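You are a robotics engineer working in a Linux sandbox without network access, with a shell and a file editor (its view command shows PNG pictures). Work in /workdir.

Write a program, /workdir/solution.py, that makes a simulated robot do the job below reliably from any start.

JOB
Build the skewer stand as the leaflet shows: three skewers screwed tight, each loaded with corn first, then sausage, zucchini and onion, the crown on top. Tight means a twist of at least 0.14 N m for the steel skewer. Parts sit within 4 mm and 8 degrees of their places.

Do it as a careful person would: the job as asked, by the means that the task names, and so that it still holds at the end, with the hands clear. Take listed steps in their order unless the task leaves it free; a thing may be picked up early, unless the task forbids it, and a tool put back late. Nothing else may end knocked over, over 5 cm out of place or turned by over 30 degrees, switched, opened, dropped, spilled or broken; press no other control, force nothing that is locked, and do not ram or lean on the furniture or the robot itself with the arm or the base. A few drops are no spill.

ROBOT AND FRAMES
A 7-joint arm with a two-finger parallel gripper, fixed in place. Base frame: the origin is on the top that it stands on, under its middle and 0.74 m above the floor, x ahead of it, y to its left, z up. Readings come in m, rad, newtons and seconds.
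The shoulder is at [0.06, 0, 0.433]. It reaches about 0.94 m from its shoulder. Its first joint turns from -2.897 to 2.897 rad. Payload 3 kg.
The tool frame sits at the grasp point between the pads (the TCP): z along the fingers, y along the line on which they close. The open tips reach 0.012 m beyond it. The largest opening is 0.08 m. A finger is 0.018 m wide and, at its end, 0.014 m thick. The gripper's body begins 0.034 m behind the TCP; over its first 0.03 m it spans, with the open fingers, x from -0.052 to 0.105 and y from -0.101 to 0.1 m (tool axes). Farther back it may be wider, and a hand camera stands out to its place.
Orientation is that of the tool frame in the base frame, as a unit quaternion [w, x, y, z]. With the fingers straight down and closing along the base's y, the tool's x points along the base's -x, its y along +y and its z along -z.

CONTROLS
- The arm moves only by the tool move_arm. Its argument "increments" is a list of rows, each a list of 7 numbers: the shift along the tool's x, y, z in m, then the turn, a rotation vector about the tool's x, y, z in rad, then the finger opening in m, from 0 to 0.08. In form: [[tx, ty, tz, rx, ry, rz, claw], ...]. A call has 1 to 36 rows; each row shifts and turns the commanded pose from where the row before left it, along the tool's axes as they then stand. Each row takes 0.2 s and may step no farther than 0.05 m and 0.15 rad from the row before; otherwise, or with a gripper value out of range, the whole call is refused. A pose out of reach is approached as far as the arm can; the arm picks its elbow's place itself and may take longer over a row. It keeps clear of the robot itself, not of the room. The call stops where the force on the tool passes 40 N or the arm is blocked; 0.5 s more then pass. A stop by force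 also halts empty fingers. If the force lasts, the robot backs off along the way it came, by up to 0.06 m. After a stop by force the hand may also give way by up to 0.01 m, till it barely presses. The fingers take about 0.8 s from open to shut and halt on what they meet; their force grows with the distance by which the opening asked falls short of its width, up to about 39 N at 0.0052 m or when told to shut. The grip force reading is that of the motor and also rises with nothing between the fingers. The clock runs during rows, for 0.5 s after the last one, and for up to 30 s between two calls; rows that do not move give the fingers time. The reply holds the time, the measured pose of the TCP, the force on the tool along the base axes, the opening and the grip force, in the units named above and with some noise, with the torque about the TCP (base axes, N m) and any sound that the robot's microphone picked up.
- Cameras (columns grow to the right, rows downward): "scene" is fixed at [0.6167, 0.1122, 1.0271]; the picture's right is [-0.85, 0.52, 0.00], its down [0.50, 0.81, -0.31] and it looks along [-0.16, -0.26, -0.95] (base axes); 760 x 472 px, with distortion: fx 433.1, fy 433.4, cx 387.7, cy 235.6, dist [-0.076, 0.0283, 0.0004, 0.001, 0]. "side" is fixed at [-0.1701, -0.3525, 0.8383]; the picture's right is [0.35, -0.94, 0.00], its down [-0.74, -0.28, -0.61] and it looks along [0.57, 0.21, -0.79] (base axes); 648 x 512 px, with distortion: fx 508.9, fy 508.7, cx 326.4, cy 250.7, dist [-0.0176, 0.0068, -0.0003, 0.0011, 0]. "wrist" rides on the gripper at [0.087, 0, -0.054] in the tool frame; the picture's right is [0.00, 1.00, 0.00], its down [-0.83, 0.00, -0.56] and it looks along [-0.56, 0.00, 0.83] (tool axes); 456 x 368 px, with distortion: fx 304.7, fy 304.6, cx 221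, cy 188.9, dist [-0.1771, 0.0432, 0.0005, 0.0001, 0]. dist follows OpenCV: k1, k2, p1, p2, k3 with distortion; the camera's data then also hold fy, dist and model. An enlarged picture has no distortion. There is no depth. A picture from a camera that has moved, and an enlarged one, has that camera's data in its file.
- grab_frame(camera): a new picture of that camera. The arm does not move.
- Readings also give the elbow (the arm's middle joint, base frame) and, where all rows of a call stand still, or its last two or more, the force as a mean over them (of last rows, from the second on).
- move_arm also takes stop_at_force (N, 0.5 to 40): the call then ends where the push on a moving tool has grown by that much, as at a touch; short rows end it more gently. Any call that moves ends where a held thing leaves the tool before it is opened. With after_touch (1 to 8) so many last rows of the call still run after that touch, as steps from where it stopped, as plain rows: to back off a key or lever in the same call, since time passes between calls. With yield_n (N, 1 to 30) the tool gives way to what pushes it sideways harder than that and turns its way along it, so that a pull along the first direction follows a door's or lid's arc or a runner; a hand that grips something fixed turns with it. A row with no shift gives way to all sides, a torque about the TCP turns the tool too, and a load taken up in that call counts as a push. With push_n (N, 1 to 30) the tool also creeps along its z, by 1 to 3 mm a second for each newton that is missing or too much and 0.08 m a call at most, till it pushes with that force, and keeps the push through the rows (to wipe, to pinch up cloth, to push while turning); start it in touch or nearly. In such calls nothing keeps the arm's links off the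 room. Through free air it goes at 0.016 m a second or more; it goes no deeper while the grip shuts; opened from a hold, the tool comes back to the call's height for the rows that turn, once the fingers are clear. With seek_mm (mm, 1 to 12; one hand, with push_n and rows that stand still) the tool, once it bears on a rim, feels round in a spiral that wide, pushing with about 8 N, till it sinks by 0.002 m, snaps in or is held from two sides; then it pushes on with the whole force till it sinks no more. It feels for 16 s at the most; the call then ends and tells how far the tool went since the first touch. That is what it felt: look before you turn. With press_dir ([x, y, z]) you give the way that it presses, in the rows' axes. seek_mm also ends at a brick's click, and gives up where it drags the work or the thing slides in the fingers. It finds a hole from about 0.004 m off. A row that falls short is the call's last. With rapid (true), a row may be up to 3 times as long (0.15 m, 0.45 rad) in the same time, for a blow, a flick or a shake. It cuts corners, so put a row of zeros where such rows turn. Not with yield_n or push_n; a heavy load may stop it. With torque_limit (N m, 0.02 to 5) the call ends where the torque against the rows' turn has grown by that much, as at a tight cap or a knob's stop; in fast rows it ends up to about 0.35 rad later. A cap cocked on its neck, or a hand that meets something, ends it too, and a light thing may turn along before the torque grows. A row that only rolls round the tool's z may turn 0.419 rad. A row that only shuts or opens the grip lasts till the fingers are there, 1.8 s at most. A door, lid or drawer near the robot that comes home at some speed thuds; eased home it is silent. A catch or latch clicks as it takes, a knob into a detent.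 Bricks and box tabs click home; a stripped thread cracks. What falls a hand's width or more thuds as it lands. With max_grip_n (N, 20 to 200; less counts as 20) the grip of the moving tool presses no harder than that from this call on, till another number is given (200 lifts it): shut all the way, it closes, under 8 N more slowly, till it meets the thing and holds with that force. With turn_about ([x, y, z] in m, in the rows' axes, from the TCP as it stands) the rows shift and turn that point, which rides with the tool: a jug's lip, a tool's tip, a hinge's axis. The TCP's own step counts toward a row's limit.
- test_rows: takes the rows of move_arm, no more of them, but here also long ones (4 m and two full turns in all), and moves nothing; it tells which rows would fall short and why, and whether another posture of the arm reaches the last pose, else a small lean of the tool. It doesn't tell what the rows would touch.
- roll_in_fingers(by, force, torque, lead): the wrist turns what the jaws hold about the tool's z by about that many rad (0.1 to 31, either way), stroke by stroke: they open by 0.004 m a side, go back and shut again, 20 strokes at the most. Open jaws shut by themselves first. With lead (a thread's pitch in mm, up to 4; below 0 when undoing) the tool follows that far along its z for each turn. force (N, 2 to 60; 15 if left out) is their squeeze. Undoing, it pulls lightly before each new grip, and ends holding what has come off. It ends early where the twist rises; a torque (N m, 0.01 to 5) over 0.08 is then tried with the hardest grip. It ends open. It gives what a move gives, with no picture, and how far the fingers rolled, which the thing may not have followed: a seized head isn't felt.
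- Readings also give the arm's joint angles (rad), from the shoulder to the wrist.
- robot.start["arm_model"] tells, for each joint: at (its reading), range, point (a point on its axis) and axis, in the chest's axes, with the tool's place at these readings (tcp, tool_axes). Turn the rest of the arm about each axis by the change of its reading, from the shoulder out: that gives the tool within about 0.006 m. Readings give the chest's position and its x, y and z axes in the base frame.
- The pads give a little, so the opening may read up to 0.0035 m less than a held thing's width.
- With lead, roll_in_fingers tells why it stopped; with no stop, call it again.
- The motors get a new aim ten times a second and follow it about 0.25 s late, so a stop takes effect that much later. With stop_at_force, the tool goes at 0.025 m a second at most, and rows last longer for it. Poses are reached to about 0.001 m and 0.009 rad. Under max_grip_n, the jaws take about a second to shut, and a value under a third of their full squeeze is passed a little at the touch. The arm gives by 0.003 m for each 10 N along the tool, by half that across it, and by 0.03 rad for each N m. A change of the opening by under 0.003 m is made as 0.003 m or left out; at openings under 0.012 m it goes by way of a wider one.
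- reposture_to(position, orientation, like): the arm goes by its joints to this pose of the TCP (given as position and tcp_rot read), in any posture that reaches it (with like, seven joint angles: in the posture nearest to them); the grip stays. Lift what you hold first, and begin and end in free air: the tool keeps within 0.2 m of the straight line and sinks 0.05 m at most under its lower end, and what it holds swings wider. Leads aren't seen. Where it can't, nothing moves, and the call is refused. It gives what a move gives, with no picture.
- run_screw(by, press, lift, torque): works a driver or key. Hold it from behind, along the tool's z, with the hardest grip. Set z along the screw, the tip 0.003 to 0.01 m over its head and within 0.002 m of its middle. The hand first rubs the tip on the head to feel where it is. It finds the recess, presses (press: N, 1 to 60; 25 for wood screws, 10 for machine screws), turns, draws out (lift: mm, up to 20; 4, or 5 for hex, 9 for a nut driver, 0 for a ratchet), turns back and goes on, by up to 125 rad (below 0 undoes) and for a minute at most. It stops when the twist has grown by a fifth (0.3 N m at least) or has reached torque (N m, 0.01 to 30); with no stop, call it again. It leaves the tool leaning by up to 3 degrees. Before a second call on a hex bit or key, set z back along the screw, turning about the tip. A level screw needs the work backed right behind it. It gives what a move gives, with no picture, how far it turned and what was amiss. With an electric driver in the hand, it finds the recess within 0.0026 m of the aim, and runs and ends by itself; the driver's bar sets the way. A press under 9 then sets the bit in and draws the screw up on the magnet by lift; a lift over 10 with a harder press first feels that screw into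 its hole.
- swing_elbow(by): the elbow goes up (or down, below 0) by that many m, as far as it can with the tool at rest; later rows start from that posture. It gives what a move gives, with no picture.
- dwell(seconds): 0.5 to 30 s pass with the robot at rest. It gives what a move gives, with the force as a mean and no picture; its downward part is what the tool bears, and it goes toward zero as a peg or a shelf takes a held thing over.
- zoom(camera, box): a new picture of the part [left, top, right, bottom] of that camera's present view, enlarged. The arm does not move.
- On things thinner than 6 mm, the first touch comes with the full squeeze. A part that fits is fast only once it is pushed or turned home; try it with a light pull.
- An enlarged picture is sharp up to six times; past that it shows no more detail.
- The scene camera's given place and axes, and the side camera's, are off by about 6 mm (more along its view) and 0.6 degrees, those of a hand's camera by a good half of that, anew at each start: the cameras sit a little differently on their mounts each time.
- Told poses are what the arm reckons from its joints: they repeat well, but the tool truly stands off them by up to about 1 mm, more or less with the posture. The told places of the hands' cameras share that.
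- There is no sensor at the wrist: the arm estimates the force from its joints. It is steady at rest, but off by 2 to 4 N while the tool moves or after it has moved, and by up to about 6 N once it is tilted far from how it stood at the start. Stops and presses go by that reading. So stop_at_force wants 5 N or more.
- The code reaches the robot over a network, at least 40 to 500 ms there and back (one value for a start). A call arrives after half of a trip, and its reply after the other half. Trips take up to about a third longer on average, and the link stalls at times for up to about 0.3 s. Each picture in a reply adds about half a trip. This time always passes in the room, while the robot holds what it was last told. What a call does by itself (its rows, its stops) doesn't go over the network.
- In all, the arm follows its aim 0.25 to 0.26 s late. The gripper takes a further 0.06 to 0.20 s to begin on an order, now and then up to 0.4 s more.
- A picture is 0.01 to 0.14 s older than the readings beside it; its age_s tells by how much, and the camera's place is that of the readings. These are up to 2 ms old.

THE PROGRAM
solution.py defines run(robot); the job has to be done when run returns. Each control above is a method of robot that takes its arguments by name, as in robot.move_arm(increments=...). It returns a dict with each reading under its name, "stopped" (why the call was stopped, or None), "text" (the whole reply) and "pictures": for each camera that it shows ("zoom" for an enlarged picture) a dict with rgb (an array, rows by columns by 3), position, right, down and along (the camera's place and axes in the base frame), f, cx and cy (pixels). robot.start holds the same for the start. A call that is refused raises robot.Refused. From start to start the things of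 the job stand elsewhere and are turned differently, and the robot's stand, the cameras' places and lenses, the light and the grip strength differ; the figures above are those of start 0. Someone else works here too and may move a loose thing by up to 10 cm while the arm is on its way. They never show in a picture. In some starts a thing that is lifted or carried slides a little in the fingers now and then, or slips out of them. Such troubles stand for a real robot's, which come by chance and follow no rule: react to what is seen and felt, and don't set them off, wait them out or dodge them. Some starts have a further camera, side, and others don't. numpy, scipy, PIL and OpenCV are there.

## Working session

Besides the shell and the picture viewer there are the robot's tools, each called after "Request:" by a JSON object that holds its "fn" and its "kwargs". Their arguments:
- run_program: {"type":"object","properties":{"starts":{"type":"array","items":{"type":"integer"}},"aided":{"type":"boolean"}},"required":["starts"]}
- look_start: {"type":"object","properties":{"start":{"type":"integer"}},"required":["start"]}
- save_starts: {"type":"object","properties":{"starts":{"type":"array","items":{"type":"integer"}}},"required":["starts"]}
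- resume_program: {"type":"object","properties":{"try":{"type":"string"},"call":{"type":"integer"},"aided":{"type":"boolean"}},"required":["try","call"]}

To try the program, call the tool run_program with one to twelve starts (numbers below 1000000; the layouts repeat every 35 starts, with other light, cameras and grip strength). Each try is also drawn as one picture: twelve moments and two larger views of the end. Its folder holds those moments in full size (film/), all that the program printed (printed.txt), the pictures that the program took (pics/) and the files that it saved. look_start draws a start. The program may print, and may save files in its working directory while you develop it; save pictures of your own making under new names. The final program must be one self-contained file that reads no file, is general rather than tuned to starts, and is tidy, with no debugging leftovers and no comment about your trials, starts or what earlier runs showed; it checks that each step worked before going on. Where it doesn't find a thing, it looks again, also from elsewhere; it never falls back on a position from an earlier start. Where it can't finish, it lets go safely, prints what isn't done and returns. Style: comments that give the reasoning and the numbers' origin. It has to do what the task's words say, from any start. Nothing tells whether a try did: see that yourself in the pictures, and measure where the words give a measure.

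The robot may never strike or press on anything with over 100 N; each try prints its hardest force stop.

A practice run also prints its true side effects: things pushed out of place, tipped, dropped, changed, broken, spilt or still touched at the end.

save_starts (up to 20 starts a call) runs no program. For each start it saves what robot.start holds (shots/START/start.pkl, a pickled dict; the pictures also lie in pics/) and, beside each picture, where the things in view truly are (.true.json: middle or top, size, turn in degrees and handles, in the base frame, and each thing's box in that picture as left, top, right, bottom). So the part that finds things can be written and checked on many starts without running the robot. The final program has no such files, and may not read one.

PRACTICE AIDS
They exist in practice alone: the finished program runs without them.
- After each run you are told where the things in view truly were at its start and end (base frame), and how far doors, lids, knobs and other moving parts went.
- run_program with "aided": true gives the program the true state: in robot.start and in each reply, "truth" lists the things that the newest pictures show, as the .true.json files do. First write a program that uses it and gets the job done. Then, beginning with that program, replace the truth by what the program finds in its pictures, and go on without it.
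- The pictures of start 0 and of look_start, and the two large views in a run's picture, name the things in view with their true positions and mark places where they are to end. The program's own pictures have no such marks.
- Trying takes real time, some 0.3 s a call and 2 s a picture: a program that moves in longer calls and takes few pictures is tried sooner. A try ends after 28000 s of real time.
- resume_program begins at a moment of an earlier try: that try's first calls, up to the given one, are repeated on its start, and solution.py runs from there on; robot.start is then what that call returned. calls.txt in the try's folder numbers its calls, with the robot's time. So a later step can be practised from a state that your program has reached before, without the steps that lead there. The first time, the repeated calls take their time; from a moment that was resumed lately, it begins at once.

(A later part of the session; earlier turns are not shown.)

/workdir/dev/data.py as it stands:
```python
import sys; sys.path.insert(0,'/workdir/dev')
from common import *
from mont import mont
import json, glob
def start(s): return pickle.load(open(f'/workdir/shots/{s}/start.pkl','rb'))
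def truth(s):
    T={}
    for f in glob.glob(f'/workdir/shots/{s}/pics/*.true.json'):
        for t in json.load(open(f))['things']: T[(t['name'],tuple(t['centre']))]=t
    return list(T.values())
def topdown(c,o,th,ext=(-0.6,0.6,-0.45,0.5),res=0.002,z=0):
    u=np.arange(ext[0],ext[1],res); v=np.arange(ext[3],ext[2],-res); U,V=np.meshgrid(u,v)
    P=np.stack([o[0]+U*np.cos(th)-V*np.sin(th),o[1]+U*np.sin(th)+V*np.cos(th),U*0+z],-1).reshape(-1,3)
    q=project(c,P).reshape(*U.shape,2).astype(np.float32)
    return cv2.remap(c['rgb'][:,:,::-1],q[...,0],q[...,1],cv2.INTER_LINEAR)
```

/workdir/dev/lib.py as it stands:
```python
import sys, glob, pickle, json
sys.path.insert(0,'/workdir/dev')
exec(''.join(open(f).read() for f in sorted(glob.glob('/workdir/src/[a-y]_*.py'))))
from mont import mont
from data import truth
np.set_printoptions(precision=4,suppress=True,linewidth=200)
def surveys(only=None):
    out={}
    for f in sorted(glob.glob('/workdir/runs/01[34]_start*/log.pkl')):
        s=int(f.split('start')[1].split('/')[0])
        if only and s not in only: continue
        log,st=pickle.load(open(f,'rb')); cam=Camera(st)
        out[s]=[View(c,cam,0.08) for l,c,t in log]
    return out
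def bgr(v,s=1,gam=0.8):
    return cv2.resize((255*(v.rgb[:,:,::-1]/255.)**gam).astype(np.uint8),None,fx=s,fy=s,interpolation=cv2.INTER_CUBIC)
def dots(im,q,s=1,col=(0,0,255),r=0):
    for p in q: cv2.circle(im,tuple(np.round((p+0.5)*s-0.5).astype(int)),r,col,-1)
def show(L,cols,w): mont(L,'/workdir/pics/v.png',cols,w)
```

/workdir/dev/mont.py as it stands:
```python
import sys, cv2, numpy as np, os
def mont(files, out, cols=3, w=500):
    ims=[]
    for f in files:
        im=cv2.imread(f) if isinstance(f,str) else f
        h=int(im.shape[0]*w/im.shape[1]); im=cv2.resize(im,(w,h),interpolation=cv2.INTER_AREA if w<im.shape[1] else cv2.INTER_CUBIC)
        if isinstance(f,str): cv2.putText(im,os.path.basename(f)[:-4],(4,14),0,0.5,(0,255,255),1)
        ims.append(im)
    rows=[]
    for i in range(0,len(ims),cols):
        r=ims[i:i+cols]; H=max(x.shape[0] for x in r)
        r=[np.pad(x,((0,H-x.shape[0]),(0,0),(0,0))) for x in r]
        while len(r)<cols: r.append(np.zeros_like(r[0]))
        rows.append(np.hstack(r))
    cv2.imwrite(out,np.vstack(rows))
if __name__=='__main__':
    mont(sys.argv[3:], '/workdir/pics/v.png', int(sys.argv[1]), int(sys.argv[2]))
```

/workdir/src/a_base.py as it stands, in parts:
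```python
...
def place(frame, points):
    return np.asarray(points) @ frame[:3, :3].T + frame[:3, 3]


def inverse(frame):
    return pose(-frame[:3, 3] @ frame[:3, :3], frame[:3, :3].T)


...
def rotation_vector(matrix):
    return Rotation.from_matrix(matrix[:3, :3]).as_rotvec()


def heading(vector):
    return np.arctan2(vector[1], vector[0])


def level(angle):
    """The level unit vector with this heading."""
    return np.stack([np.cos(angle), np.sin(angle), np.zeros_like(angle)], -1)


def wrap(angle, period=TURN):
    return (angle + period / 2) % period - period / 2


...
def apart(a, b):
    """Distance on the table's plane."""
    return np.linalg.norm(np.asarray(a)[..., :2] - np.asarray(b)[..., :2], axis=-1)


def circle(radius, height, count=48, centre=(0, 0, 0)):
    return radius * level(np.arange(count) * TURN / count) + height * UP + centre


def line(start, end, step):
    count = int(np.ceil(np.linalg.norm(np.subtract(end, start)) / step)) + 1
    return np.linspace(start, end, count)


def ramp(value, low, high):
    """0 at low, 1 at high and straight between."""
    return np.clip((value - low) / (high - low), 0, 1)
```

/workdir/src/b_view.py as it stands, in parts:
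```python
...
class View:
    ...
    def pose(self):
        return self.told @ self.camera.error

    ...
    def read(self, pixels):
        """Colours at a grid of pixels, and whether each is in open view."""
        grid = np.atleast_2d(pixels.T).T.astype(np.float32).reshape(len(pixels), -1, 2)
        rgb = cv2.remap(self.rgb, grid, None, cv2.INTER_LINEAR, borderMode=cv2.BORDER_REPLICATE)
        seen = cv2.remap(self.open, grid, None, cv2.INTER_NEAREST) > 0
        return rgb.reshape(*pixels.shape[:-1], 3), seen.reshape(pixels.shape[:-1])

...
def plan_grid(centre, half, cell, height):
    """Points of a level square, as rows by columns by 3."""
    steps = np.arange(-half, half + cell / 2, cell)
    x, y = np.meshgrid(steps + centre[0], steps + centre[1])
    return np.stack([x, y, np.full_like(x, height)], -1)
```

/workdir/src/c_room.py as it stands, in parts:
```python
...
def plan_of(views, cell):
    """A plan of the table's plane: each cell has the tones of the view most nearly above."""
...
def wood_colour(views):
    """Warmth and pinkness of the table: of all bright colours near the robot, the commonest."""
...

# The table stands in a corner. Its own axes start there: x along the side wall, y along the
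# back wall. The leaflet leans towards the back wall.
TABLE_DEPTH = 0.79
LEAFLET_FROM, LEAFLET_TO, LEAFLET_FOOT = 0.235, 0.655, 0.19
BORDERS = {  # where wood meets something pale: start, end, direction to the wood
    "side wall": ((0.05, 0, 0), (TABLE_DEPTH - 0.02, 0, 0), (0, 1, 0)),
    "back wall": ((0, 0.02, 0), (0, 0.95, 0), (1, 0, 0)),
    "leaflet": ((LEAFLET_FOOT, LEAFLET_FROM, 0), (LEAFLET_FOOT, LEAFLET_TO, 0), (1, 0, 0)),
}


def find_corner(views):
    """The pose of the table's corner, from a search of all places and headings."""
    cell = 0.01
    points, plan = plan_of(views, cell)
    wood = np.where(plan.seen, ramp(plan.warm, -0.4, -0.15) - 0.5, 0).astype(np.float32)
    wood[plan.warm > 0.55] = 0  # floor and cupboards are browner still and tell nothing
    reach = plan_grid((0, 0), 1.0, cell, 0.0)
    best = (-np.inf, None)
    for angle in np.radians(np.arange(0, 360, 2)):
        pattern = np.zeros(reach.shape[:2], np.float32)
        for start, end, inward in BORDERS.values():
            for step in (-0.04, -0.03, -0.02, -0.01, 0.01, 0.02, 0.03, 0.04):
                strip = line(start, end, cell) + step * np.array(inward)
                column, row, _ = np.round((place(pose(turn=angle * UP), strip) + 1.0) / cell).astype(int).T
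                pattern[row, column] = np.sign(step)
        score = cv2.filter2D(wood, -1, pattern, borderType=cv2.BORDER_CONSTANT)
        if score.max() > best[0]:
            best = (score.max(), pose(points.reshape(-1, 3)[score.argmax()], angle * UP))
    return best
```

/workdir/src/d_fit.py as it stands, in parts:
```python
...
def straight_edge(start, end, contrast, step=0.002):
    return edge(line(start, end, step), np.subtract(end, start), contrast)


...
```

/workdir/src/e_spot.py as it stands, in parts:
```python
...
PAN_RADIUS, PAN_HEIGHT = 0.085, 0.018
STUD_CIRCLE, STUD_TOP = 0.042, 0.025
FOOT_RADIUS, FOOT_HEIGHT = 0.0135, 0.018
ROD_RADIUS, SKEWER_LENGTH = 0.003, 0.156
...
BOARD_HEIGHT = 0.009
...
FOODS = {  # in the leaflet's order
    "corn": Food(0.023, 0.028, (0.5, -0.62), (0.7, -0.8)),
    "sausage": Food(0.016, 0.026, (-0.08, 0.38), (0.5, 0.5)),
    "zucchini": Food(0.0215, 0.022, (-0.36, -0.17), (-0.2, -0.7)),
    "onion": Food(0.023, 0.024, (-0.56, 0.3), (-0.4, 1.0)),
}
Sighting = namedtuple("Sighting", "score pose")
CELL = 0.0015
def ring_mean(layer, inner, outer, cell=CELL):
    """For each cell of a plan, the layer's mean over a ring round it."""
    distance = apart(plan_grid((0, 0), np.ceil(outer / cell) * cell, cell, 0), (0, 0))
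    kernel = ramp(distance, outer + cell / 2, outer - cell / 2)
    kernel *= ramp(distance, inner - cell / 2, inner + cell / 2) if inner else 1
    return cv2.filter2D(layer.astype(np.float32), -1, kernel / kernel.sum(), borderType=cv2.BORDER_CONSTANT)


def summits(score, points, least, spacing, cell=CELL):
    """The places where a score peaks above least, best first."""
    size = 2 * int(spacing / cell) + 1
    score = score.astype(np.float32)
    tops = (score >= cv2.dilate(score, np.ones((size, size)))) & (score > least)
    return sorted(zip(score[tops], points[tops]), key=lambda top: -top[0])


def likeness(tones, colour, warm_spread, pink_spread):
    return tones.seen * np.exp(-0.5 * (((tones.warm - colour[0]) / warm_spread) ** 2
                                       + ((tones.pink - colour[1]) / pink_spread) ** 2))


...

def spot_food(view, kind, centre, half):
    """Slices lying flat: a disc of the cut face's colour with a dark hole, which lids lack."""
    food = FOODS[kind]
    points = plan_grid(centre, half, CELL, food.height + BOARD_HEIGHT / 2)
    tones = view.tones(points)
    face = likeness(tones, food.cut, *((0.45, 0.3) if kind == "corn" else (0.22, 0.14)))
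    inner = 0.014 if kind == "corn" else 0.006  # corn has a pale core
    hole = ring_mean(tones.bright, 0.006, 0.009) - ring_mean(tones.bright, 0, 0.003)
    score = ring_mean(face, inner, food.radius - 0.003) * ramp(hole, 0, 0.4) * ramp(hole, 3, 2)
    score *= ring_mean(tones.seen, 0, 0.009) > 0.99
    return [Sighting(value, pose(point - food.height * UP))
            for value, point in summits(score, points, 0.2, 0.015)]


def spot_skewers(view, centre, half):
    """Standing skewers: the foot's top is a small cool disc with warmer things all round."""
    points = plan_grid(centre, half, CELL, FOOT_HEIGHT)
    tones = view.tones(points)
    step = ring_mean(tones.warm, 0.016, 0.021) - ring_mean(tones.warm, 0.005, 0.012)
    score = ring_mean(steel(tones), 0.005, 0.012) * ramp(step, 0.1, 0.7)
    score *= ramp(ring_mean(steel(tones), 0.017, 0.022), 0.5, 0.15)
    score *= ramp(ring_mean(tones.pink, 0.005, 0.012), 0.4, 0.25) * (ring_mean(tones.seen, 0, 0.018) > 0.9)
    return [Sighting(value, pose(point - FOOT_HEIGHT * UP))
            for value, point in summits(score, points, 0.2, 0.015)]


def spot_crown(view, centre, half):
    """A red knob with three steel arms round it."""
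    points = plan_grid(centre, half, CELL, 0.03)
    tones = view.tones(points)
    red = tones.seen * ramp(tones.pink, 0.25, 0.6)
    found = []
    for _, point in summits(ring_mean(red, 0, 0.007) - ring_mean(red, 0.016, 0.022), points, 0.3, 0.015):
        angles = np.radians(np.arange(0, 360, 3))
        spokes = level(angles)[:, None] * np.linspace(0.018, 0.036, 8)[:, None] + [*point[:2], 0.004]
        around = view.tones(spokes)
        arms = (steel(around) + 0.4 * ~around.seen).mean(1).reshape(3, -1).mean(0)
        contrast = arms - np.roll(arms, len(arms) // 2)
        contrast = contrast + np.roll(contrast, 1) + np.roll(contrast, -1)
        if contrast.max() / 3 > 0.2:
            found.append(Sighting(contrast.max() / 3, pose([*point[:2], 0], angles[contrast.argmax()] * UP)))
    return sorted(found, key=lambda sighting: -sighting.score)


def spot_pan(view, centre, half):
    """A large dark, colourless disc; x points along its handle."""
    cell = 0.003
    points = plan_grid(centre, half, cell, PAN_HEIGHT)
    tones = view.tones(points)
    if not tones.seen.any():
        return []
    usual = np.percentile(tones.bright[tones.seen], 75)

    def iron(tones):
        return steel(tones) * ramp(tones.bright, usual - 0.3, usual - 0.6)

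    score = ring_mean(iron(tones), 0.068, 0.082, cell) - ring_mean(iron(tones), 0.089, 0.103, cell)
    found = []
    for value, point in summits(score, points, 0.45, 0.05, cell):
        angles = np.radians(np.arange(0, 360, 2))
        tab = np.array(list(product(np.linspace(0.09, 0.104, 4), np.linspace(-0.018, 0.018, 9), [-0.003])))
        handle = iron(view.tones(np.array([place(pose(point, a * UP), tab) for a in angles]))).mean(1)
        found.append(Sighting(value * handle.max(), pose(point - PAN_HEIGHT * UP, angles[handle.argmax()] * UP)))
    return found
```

```bash
cd /workdir; python3 - <<'E'
s=open('src/c_room.py').read()
a=s.index("# The table stands in a corner")
s=s[:a]+'''# The table stands in a corner. Its own axes start there: x along the side wall, y along the
# back wall. The leaflet, an A3 card, leans towards the back wall.
TABLE_DEPTH = 0.795
LEAFLET_FROM, LEAFLET_TO, LEAFLET_FOOT = 0.232, 0.662, 0.19
LEAFLET_LEAN, LEAFLET_TOP = np.radians(30), 0.265
WORK_WIDTH = 0.92  # beyond it stand the jars and the leaflet of another job
BORDERS = [  # where the wood ends at something pale, with the wood on the left
    ((0.05, 0, 0), (TABLE_DEPTH - 0.02, 0, 0)),
    ((LEAFLET_FOOT, LEAFLET_TO, 0), (LEAFLET_FOOT, LEAFLET_FROM, 0)),
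    ((-0.005, 0.95, 0), (-0.005, 0.02, 0)),
]


def find_corner(views):
    """The pose of the table's corner, from a search of all places and headings."""
    cell = 0.01
    points, plan = plan_of(views, cell)
    wood = np.where(plan.seen, ramp(plan.warm, -0.4, -0.15) - 0.5, 0).astype(np.float32)
    wood[plan.warm > 0.55] = 0  # floor and cupboards are browner still and tell nothing
    best_score, best = -np.inf, None
    for angle in np.radians(np.arange(0, 360, 2)):
        pattern = np.zeros((201, 201), np.float32)
        for (start, end), step in product(BORDERS, (-4, -3, -2, -1, 1, 2, 3, 4)):
            inward = level(heading(np.subtract(end, start)) + TURN / 4)
            strip = place(pose(turn=angle * UP), line(start, end, cell) + step * cell * inward)
            column, row, _ = np.round(strip / cell).astype(int).T + 100
            pattern[row, column] = np.sign(step)
        score = cv2.filter2D(wood, -1, pattern, borderType=cv2.BORDER_CONSTANT)
        if score.max() > best_score:
            best_score, best = score.max(), pose(points.reshape(-1, 3)[score.argmax()], angle * UP)
    return best


def corner_shape(eye):
    """The foot of the side wall and of the leaflet: the two that the hand comes close to."""
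    return np.vstack([straight_edge(start, end, COOLER, 0.006) for start, end in BORDERS[:2]])
'''
open('src/c_room.py','w').write(s)

s=open('src/e_spot.py').read()
a=s.index("def spot_food"); b=s.index("def spot_skewers")
s=s[:a]+'''def spot_food(view, kind, centre, half):
    """Slices lying flat: a disc of the cut face's colour with a dark hole, which lids lack."""
    food = FOODS[kind]
    inner = 0.014 if kind == "corn" else 0.006  # corn has a pale core

    def face(tones):
        return likeness(tones, food.cut, *((0.5, 0.35) if kind == "corn" else (0.25, 0.15)))

    points = plan_grid(centre, half, CELL, food.height + BOARD_HEIGHT / 2)
    tones = view.tones(points)
    hole = ring_mean(tones.bright, 0.006, 0.009) - ring_mean(tones.bright, 0, 0.003)
    score = ring_mean(face(tones), inner, food.radius - 0.004) * hole.clip(0, 1)
    found = []
    for _, point in summits(score, points, 0.08, 0.012):
        # Edges and print pass that test on average; a slice passes it on all eight sides.
        rim = view.tones(circle(0.0075, 0, 32, point))
        ring = view.tones(circle((inner + food.radius - 0.004) / 2, 0, 32, point))
        depth = rim.bright.reshape(8, -1).mean(1).min() - view.tones(circle(0.002, 0, 8, point)).bright.mean()
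        sides = np.sort(face(ring).reshape(8, -1).mean(1))
        value = rim.seen.all() * ramp(depth, 0.03, 0.25) * (sides.mean() + sides[1]) / 2
        found.append(Sighting(value, pose(point - (food.height + BOARD_HEIGHT / 2) * UP)))
    return found


'''+s[b:]
s+='''

def spot(view, kind, centre, half, least=0.3):
    """Parts of a kind that the view shows in a square round a place, best first."""
    special = {"pan": spot_pan, "skewer": spot_skewers, "crown": spot_crown}
    found = special[kind](view, centre, half) if kind in special else spot_food(view, kind, centre, half)
    return sorted((one for one in found if one.score >= least), key=lambda one: -one.score)
'''
s=s.replace("    return sorted(found, key=lambda sighting: -sighting.score)\n","    return found\n")
open('src/e_spot.py','w').write(s)
E
cat > src/f_world.py <<'E'


# ---------------------------------------------------------------------------- clearance

SHOULDER = np.array([0.06, 0.0, 0.433])  # from the robot's description
PLATE = np.array([[-0.19, -0.13, 0.06], [0.157, 0.217, 0.102]])  # the robot's foot plate


def box(low, high, frame=np.eye(4)):
    return frame @ pose(np.add(low, high) / 2), np.subtract(high, low) / 2


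def box_corners(frame, half):
    return place(frame, half * np.array(list(product((-1, 1), repeat=3))))


def hand_boxes(opening):
    """The hand and wrist as boxes in tool axes."""
    boxes = [
        box((-0.022, -0.102, -0.10), (0.022, 0.102, -0.035)),  # body
        box((-0.053, -0.015, -0.083), (-0.02, 0.015, -0.045)),  # cable socket
        box((0.02, -0.005, -0.098), (0.085, 0.005, -0.071)),  # camera stalk
        box((-0.013,) * 3, (0.013,) * 3, pose((0.094, 0, -0.068), (0, -0.597, 0))),  # camera
        box((-0.046, -0.09, -0.16), (0.046, 0.09, -0.10)),  # last link
        box((-0.052, -0.052, -0.27), (0.052, 0.052, -0.16)),  # its motor
    ]
    for side in (pose(), pose(turn=np.pi * UP)):
        boxes.append(box((-0.01, opening / 2, -0.012), (0.01, opening / 2 + 0.015, 0.012), side))
        boxes.append(box((-0.011, opening / 2, -0.037), (0.011, opening / 2 + 0.027, -0.012), side))
    return boxes


def part_boxes(kind, frame):
    if kind == "skewer":
        sizes = [(FOOT_RADIUS, FOOT_HEIGHT), (ROD_RADIUS, SKEWER_LENGTH)]
    elif kind == "crown":
        return [box((-0.01, -0.01, 0), (STUD_CIRCLE + 0.011, 0.01, 0.008), frame @ pose(turn=k * TURN / 3 * UP))
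                for k in range(3)]
    else:
        sizes = [(0.9 * FOODS[kind].radius, FOODS[kind].height)]
    return [box((-radius, -radius, 0), (radius, radius, height), frame) for radius, height in sizes]


def part_points(kind, frame):
    """Points on a part's surface, close enough together that no finger fits between."""
    if kind == "pan":
        handle = line((0.108, -0.02, PAN_HEIGHT), (0.108, 0.02, PAN_HEIGHT), 0.01)
        points = [circle(PAN_RADIUS, PAN_HEIGHT, 48), handle, circle(STUD_CIRCLE, STUD_TOP, 6)[1::2]]
    elif kind == "skewer":
        points = [circle(FOOT_RADIUS, FOOT_HEIGHT, 8)]
        points += [line(foot, foot + (SKEWER_LENGTH - 0.002) * UP, 0.012) for foot in circle(ROD_RADIUS, 0.002, 3)]
    elif kind == "crown":
        points = [circle(0.011, 0.006, 6, ring) for ring in circle(STUD_CIRCLE, 0, 3)] + [circle(0.01, 0.034, 6)]
    else:
        food = FOODS[kind]
        points = [circle(food.radius, height, 14) for height in (0, food.height / 2, food.height)]
        points.append(circle(food.radius / 2, food.height, 6))
    return place(frame, np.vstack(points))


def wrist_centres(tools):
    """Where the arm's wrist joint is for these tool poses, with the elbow up.

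    It lies 0.207 behind the TCP and 0.088 aside, towards the elbow (the arm's model).
    """
    axis = tools[:, :3, 2]
    behind = tools[:, :3, 3] - 0.207 * axis
    aside = SHOULDER * [1, 1, 0] + behind[:, 2:] * UP - behind
    aside -= (aside * axis).sum(1, keepdims=True) * axis
    return behind + 0.088 * aside / (np.linalg.norm(aside, axis=1, keepdims=True) + 1e-9)


class Room:
    """What stands fast: solids, each the inside of a few planes, and points on their edges."""

    def __init__(self, corner):
        self.corner = corner
        x, y, z = np.eye(3)
        front = np.array([np.cos(LEAFLET_LEAN), 0, np.sin(LEAFLET_LEAN)])
        slope = [(front, LEAFLET_FOOT * front[0]), (z, LEAFLET_TOP)]
        self.leaflet = self.solid(corner, slope + [(-y, -LEAFLET_FROM), (y, LEAFLET_TO)])
        self.plate = self.solid(pose(), [*zip(-np.eye(3), -PLATE[0]), *zip(np.eye(3), PLATE[1])])
        self.solids = [
            self.solid(corner, [(y, 0.0)]),  # side wall
            self.solid(corner, [(x, 0.03)]),  # back wall with its window frame
            self.leaflet,
            self.solid(corner, slope + [(-y, -WORK_WIDTH)]),  # the other leaflet
            self.solid(corner, [(-y, -WORK_WIDTH), (z, 0.13), (x, 0.52)]),  # the jars
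            self.plate,
            self.solid(pose(SHOULDER), [(side, 0.08) for side in circle(1, 0, 8)] + [(-z, 0.34), (z, 0.1)]),
        ]
        top = np.array([-LEAFLET_TOP * np.tan(LEAFLET_LEAN), 0, LEAFLET_TOP])
        feet = [np.array([LEAFLET_FOOT, side, 0]) for side in (LEAFLET_FROM, LEAFLET_TO)]
        rim = box_corners(*box(*PLATE))[[1, 3, 7, 5, 1]]
        self.points = np.vstack([place(corner, line(foot, foot + top, 0.01)) for foot in feet]
                                + [line(a, b, 0.012) for a, b in zip(rim, rim[1:])])

    @staticmethod
    def solid(frame, planes):
        normals = np.array([normal for normal, _ in planes]) @ frame[:3, :3].T
        return normals, np.array([offset for _, offset in planes]) + normals @ frame[:3, 3]

    @staticmethod
    def outside(solid, points):
        return (points @ solid[0].T - solid[1]).max(-1)

    def distance(self, points):
        return np.min([self.outside(solid, points) for solid in self.solids], 0)

    def in_line(self, eye, point):
        """Whether neither the leaflet nor the plate lies between an eye and a point."""
        sight = line(eye, point, 0.005)
        return min(self.outside(solid, sight).min() for solid in (self.leaflet, self.plate)) > 0

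    def on_table(self, point, margin=0.0):
        x, y, _ = place(inverse(self.corner), point)
        return margin < x < TABLE_DEPTH - margin and margin < y < WORK_WIDTH - margin

    def clearance(self, tools, boxes, points):
        """For each tool pose, the least gap between its boxes and the room or these points."""
        tools = np.asarray(tools)
        corners = np.vstack([box_corners(*one) for one in boxes])
        spots = corners @ tools[:, :3, :3].transpose(0, 2, 1) + tools[:, None, :3, 3]
        gap = self.distance(spots).min(1)
        points = np.vstack([points, self.points])
        points = points[(apart(points[:, None], tools[:, :3, 3]) < 0.25).any(1)]
        local = (points - tools[:, None, :3, 3]) @ tools[:, :3, :3]
        for frame, half in boxes if len(points) else ():
            beyond = abs(place(inverse(frame), local)) - half
            distance = np.linalg.norm(beyond.clip(0), axis=2) + beyond.max(2).clip(max=0)
            gap = np.minimum(gap, distance.min(1))
        return gap
E
cat > src/g_arm.py <<'E'


# ---------------------------------------------------------------------------- the arm

FINGERS_DOWN = pose(turn=np.diag([-1.0, 1.0, -1.0]))
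# Twist is the hand's heading less that of the arm; at 0 the camera is on the robot's side.
# The last joint allows -119 to 209 degrees; the rest is kept for a swung elbow or leaning hand.
TWIST_LOW, TWIST_HIGH = np.radians(-85), np.radians(175)
TOUCH = 6.0  # N; the force reading wanders by up to 4 N in motion


def bearing(point):
    return heading(point - SHOULDER)


def hand_pose(position, twist, pitch=0.0):
    """Fingers down; with a pitch above 0 the hand leans away from its camera."""
    position = np.asarray(position, float)
    return pose(position, (bearing(position) + twist) * UP) @ FINGERS_DOWN @ pose(turn=(0, pitch, 0))


def polar(tool):
    """A tool pose as bearing, radius, height, twist and lean (two numbers)."""
    position, turn = tool[:3, 3], (tool @ FINGERS_DOWN)[:3, :3]
    _, _, z, w = Rotation.from_matrix(turn).as_quat()
    yaw, middle = 2 * np.arctan2(z, w), (TWIST_LOW + TWIST_HIGH) / 2
    lean = rotation_vector(pose(turn=-yaw * UP)[:3, :3] @ turn)
    twist = wrap(yaw - bearing(position) - middle) + middle
    return np.array([bearing(position), apart(position, SHOULDER), position[2], twist, *lean[:2]])


def from_polar(numbers):
    angle, radius, height, twist, *lean = numbers
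    position = SHOULDER * [1, 1, 0] + radius * level(angle) + height * UP
    return pose(position, (angle + twist) * UP) @ pose(turn=(*lean, 0)) @ FINGERS_DOWN


def arc(start, end):
    """Poses from one to another, round the shoulder and within the last joint's range."""
    a, b = polar(start), polar(end)
    change = b - a
    length = np.linalg.norm([change[0] * max(a[1], b[1]), change[1], change[2]])
    angle = abs(change[0] + change[3]) + np.linalg.norm(change[4:])
    count = int(np.ceil(max(length / 0.035, angle / 0.13, 1e-9)))
    return [from_polar(a + change * k / count) for k in range(1, count + 1)]


def straight(start, end, step=0.03):
    shift, turn = end[:3, 3] - start[:3, 3], rotation_vector(end @ inverse(start))
    count = int(np.ceil(max(np.linalg.norm(shift) / step, np.linalg.norm(turn) / 0.12, 1e-9)))
    return [pose(start[:3, 3] + shift * k / count, pose(turn=turn * k / count)[:3, :3] @ start[:3, :3])
            for k in range(1, count + 1)]


class Arm:
    """Moves are worked out from the measured pose, so that errors do not add up."""

    def __init__(self, robot):
        self.robot, self.reading = robot, robot.start
        self.opening = min(robot.start["opening"], 0.08)

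    @property
    def tool(self):
        w, x, y, z = self.reading["tcp_rot"]
        return pose(self.reading["position"], Rotation.from_quat([x, y, z, w]).as_matrix())

    def rows(self, poses):
        steps = [inverse(a) @ b for a, b in zip([self.tool] + poses, poses)]
        return [[*map(float, step[:3, 3]), *map(float, rotation_vector(step)), float(self.opening)]
                for step in steps]

    def send(self, rows, **options):
        """Run rows; returns whether they ran to their end."""
        for first in range(0, len(rows), 36):
            self.reading = self.robot.move_arm(increments=rows[first:first + 36], **options)
            if self.reading["stopped"]:
                return False
        return True

    def still(self, count):
        return [[0.0] * 6 + [float(self.opening)]] * count

    def follow(self, poses, rest=0, **options):
        return self.send(self.rows(poses) + self.still(rest), **options)

    def go(self, goal, rest=0, step=0.03, **options):
        return self.follow(straight(self.tool, goal, step), rest, **options)

    def settle(self, goal):
        """Friction leaves the arm about 1 mm off its aim: move on by what is left."""
        for _ in range(4):
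            left = inverse(self.tool) @ goal
            if np.linalg.norm(left[:3, 3]) < 0.0004 and np.linalg.norm(rotation_vector(left)) < 0.005:
                break
            self.go(goal, rest=1)

    def grip(self, opening, **options):
        self.opening = opening
        self.send(self.still(2), **options)

    def reaches(self, poses):
        """Ask the robot whether it can follow these poses."""
        picks = np.unique(np.linspace(0, len(poses) - 1, 36).astype(int))
        reply = self.robot.test_rows(increments=self.rows([poses[k] for k in picks]))
        return "every row is in reach" in reply["text"]

    def swing_to(self, goal):
        """Go by the joints into the posture with the elbow straight above the forearm.

        On long sweeps by rows the elbow drifts aside, towards the post of the robot's stand.
        """
        x, y, z, w = map(float, Rotation.from_matrix(goal[:3, :3]).as_quat())
        angle, _, _, twist, _, _ = map(float, polar(goal))
        self.reading = self.robot.reposture_to(
            position=[float(value) for value in goal[:3, 3]], orientation=[w, x, y, z],
            like=[angle, -0.4, 0.0, 2.3, 0.0, 1.5, -twist])
        self.send(self.still(1))
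E
cat > dev/t5.py <<'E'
from lib import *
S=surveys()
NAMES={'corn':'corn wheel','sausage':'sausage slice','zucchini':'zucchini slice','onion':'onion slice','skewer':'steel skewer','crown':'skewer crown','pan':'skewer pan'}
R={k:([],[]) for k in NAMES}
for s,V in S.items():
    cam=V[0].camera; cam.wood=wood_colour(V); C=fit(corner_shape,find_corner(V),V,(0.01,0.01,0,0,0,0.025),0.03,slack=0.002).pose; room=Room(C); T=truth(s)
    for k,n in NAMES.items():
        F=[f for v in V for f in spot(v,k,place(C,(0.4,0.45,0)),0.55,0.1) if room.on_table(f.pose[:3,3]) and room.in_line(v.eye,f.pose[:3,3]+0.025*UP)]
        tt=[np.array(t['centre']) for t in T if t['name']==n]
        for x in tt: R[k][0].append((round(float(max([f.score for f in F if apart(f.pose[:3,3],x)<0.02]+[0])),2),s))
        bad=sorted([f for f in F if min(apart(f.pose[:3,3],x) for x in tt)>0.02],key=lambda f:-f.score)
        if k=='skewer': bad=[f for f in bad if apart(f.pose[:3,3],bad[0].pose[:3,3])>0.02]
        if bad: R[k][1].append((round(float(bad[0].score),2),s,*[round(float(x),2) for x in place(inverse(C),bad[0].pose[:3,3])[:2]]))
for k,(a,b) in R.items(): print(k,'worst true',sorted(a)[:7],'\n    best false',sorted(b)[::-1][:4])
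E
cd dev; python3 t5.py
```

```text
corn worst true [(0.0, 5), (0.0, 16), (0.58, 24), (0.75, 24), (0.77, 17), (0.85, 0), (0.85, 0)] 
    best false [(0.26, 5, 0.16, 0.19), (0.24, 24, 0.26, 0.09), (0.21, 3, 0.51, 0.11), (0.2, 34, 0.46, 0.08)]
sausage worst true [(0.0, 8), (0.62, 5), (0.67, 24), (0.77, 2), (0.77, 34), (0.79, 16), (0.83, 1)] 
    best false [(0.26, 16, 0.21, 0.07), (0.22, 24, 0.11, 0.17), (0.22, 2, 0.3, 0.16), (0.18, 34, 0.36, 0.25)]
zucchini worst true [(0.64, 5), (0.84, 8), (0.86, 24), (0.89, 1), (0.9, 16), (0.91, 2), (0.91, 2)] 
    best false [(0.74, 2, 0.44, 0.58), (0.61, 3, 0.65, 0.36), (0.57, 17, 0.51, 0.49), (0.56, 16, 0.66, 0.36)]
onion worst true [(0.0, 0), (0.34, 16), (0.54, 17), (0.61, 24), (0.69, 16), (0.72, 17), (0.8, 1)] 
    best false [(0.58, 2, 0.34, 0.45), (0.51, 17, 0.38, 0.41), (0.49, 19, 0.3, 0.45), (0.47, 0, 0.34, 0.46)]
skewer worst true [(0.58, 5), (0.63, 34), (0.69, 24), (0.71, 8), (0.73, 19), (0.73, 34), (0.74, 8)] 
    best false [(0.53, 17, 0.36, 0.63), (0.52, 2, 0.23, 0.32), (0.5, 1, 0.36, 0.69), (0.48, 5, 0.18, 0.77)]
crown worst true [(0.96, 24), (0.97, 1), (0.99, 3), (0.99, 16), (1.0, 0), (1.0, 2), (1.0, 5)] 
    best false [(0.85, 5, 0.15, 0.76), (0.56, 3, 0.26, 0.48), (0.55, 19, 0.25, 0.33), (0.51, 1, 0.39, 0.12)]
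pan worst true [(0.75, 16), (0.87, 5), (0.89, 24), (0.9, 0), (0.9, 8), (0.91, 3), (0.91, 19)] 
    best false []
```

```bash
cd /workdir && ls -la . src dev && wc -l src/*.py && cat src/a_base.py src/b_view.py
```

```text
.:
total 40
drwxr-xr-x  8 agent agent 4096 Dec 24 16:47 .
drwxr-xr-x 22 root  root  4096 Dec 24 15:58 ..
drwxr-xr-x  2 agent agent 4096 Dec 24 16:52 dev
drwxr-xr-x  2 agent agent 4096 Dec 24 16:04 pics
drwxr-xr-x 28 agent agent 4096 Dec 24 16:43 runs
drwxr-xr-x 37 agent agent 4096 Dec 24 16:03 shots
-rw-r--r--  1 agent agent 4211 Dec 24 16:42 solution.py
drwxr-xr-x  2 agent agent 4096 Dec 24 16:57 src
drwxr-xr-x  3 agent agent 4096 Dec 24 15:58 start0

dev:
total 112
drwxr-xr-x 2 agent agent 4096 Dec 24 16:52 .
drwxr-xr-x 8 agent agent 4096 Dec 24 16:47 ..
-rw-r--r-- 1 agent agent 2679 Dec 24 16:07 ba0.py
-rw-r--r-- 1 agent agent 1620 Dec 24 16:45 c0.py
-rw-r--r-- 1 agent agent 3237 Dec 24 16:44 common.py
-rw-r--r-- 1 agent agent  769 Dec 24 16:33 data.py
-rw-r--r-- 1 agent agent 1620 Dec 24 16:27 dims.py
-rw-r--r-- 1 agent agent 1159 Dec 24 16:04 e1.py
-rw-r--r-- 1 agent agent 1839 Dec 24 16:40 e10.py
-rw-r--r-- 1 agent agent  985 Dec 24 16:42 e11.py
-rw-r--r-- 1 agent agent 1553 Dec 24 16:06 e2.py
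-rw-r--r-- 1 agent agent  931 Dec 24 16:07 e3.py
-rw-r--r-- 1 agent agent  993 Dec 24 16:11 e4.py
-rw-r--r-- 1 agent agent 1635 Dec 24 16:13 e5.py
-rw-r--r-- 1 agent agent 1207 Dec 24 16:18 e6.py
-rw-r--r-- 1 agent agent 1187 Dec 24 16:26 e7.py
-rw-r--r-- 1 agent agent 1624 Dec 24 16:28 e8.py
-rw-r--r-- 1 agent agent 1263 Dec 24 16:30 e9.py
-rw-r--r-- 1 agent agent  844 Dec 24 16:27 hand.py
-rw-r--r-- 1 agent agent  898 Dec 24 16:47 lib.py
-rw-r--r-- 1 agent agent  810 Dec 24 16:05 mont.py
-rw-r--r-- 1 agent agent 1291 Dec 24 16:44 sv.py
-rw-r--r-- 1 agent agent  196 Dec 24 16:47 t0.py
-rw-r--r-- 1 agent agent  460 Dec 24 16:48 t1.py
-rw-r--r-- 1 agent agent  707 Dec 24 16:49 t2.py
-rw-r--r-- 1 agent agent 1704 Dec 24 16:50 t3.py
-rw-r--r-- 1 agent agent 1721 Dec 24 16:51 t4.py
-rw-r--r-- 1 agent agent 1198 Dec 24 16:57 t5.py

src:
total 56
drwxr-xr-x 2 agent agent 4096 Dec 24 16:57 .
drwxr-xr-x 8 agent agent 4096 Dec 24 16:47 ..
-rw-r--r-- 1 agent agent 2220 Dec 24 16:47 a_base.py
-rw-r--r-- 1 agent agent 4556 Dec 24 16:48 b_view.py
-rw-r--r-- 1 agent agent 3015 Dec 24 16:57 c_room.py
-rw-r--r-- 1 agent agent 7117 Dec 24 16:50 d_fit.py
-rw-r--r-- 1 agent agent 6314 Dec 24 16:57 e_spot.py
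-rw-r--r-- 1 agent agent 6348 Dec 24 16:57 f_world.py
-rw-r--r-- 1 agent agent 5047 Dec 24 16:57 g_arm.py
   78 src/a_base.py
   99 src/b_view.py
   62 src/c_room.py
  128 src/d_fit.py
  131 src/e_spot.py
  132 src/f_world.py
  117 src/g_arm.py
  747 total
"""Build the upright skewer stand of the leaflet.

The hand camera surveys the table, is calibrated on the pan, and then looks at each part
again just before it is taken and just before it is put on. Lengths are in m, angles in
rad; a pose is a 4 x 4 matrix. Sizes of parts, room and hand were measured in calibrated
pictures, except where a comment names the robot's description.
"""
from collections import namedtuple
from itertools import product

import cv2
import numpy as np
from scipy.spatial.transform import Rotation

UP = np.array([0.0, 0.0, 1.0])
TURN = 2 * np.pi


# ---------------------------------------------------------------------------- geometry

def pose(position=(0, 0, 0), turn=(0, 0, 0)):
    """A pose from a position and either a rotation vector or a matrix of axes."""
    result = np.eye(4)
    result[:3, :3] = turn if np.ndim(turn) == 2 else Rotation.from_rotvec(turn).as_matrix()
    result[:3, 3] = position
    return result


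def place(frame, points):
    return np.asarray(points) @ frame[:3, :3].T + frame[:3, 3]


def inverse(frame):
    return pose(-frame[:3, 3] @ frame[:3, :3], frame[:3, :3].T)


def shifted(frame, by):
    return pose(by) @ frame


def rotation_vector(matrix):
    return Rotation.from_matrix(matrix[:3, :3]).as_rotvec()


def heading(vector):
    return np.arctan2(vector[1], vector[0])


def level(angle):
    """The level unit vector with this heading."""
    return np.stack([np.cos(angle), np.sin(angle), np.zeros_like(angle)], -1)


def wrap(angle, period=TURN):
    return (angle + period / 2) % period - period / 2


def tilt(frame):
    return np.arccos(np.clip(frame[2, 2], -1, 1))


def apart(a, b):
    """Distance on the table's plane."""
    return np.linalg.norm(np.asarray(a)[..., :2] - np.asarray(b)[..., :2], axis=-1)


def circle(radius, height, count=48, centre=(0, 0, 0)):
    return radius * level(np.arange(count) * TURN / count) + height * UP + centre


def line(start, end, step):
    count = int(np.ceil(np.linalg.norm(np.subtract(end, start)) / step)) + 1
    return np.linspace(start, end, count)


def ramp(value, low, high):
    """0 at low, 1 at high and straight between."""
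    return np.clip((value - low) / (high - low), 0, 1)


# ---------------------------------------------------------------------------- pictures

class Camera:
    """What all pictures of the hand camera share: its true seat and its colour cast."""

    def __init__(self, start):
        model = start["arm_model"]
        tool = pose(start["position"], np.transpose(model["tool_axes"]))
        self.seat = inverse(tool) @ self.told_pose(start["pictures"]["wrist"])
        self.error = np.eye(4)
        self.doubt = 0.005  # how far the told place may be off until it is calibrated
        self.wood = np.zeros(2)

    @staticmethod
    def told_pose(picture):
        axes = np.stack([picture[name] for name in ("right", "down", "along")], 1)
        return pose(picture["position"], Rotation.from_matrix(axes).as_matrix())


class View:
    """One picture of the hand camera, read by points in the base frame."""

    def __init__(self, picture, camera, opening):
        self.camera, self.opening = camera, opening
        self.told = camera.told_pose(picture)
        self.tool = self.told @ inverse(camera.seat)
        self.focal = np.array([picture["f"], picture.get("fy", picture["f"])])
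        self.middle = np.array([picture["cx"], picture["cy"]])
        self.distortion = picture.get("dist", (0, 0, 0, 0, 0))
        self.rgb = cv2.GaussianBlur(picture["rgb"].astype(np.float32), (0, 0), 0.7)
        self.open = np.ones(self.rgb.shape[:2], np.uint8)
        self.open[:2], self.open[-2:], self.open[:, :2], self.open[:, -2:] = 0, 0, 0, 0
        for side in (-1, 1):
            self.hide(place(self.tool, self.finger(side)))

    def finger(self, side):
        """Corners round a finger, in tool axes, grown by the doubt in the camera's seat."""
        grow, inner = self.camera.doubt, self.opening / 2
        return [(x * (0.011 + grow), side * (inner + y), z)
                for x in (-1, 1)
                for y, z in ((-grow, 0.013 + grow), (0.016 + grow, 0.013 + grow),
                             (-grow, -0.03), (0.03 + grow, -0.03))]

    def hide(self, corners):
        """Leave out the part of the picture that a near body with these corners covers."""
        hull = cv2.convexHull(np.round(self.pixels(corners)).astype(np.int32))
        cv2.fillConvexPoly(self.open, hull, 0)

    @property
    def pose(self):
        return self.told @ self.camera.error

    @property
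    def eye(self):
        return self.pose[:3, 3]

    def pixels(self, points, error=None):
        frame = self.pose if error is None else self.told @ error
        local = (np.asarray(points) - frame[:3, 3]) @ frame[:3, :3]
        flat = local[..., :2] / np.maximum(local[..., 2:], 1e-4)
        # The lens model holds only inside the picture: keep what lies far out, far out.
        x, y = flat[..., 0].clip(-3, 3), flat[..., 1].clip(-3, 3)
        k1, k2, p1, p2, k3 = self.distortion
        r2 = np.minimum(x * x + y * y, 1.6)
        gain = 1 + r2 * (k1 + r2 * (k2 + r2 * k3))
        bent = np.stack([x * gain + 2 * p1 * x * y + p2 * (r2 + 2 * x * x),
                         y * gain + 2 * p2 * x * y + p1 * (r2 + 2 * y * y)], -1)
        return bent * self.focal + self.middle

    def read(self, pixels):
        """Colours at a grid of pixels, and whether each is in open view."""
        grid = np.atleast_2d(pixels.T).T.astype(np.float32).reshape(len(pixels), -1, 2)
        rgb = cv2.remap(self.rgb, grid, None, cv2.INTER_LINEAR, borderMode=cv2.BORDER_REPLICATE)
        seen = cv2.remap(self.open, grid, None, cv2.INTER_NEAREST) > 0
        return rgb.reshape(*pixels.shape[:-1], 3), seen.reshape(pixels.shape[:-1])

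    def tones(self, points):
        """Brightness, warmth and pinkness at these points, and whether each is seen.

        All three are logarithms, so shadow changes only the first. Warmth (red over blue)
        and pinkness (red and blue over green) count from the table's wood, which takes out
        the colour cast of the light and the camera.
        """
        rgb, seen = self.read(self.pixels(points))
        red, green, blue = np.moveaxis(np.log(rgb + 4), -1, 0)
        return Tones((red + green + blue) / 3, red - blue - self.camera.wood[0],
                     red + blue - 2 * green - self.camera.wood[1], seen)


Tones = namedtuple("Tones", "bright warm pink seen")


def plan_grid(centre, half, cell, height):
    """Points of a level square, as rows by columns by 3."""
    steps = np.arange(-half, half + cell / 2, cell)
    x, y = np.meshgrid(steps + centre[0], steps + centre[1])
    return np.stack([x, y, np.full_like(x, height)], -1)
```

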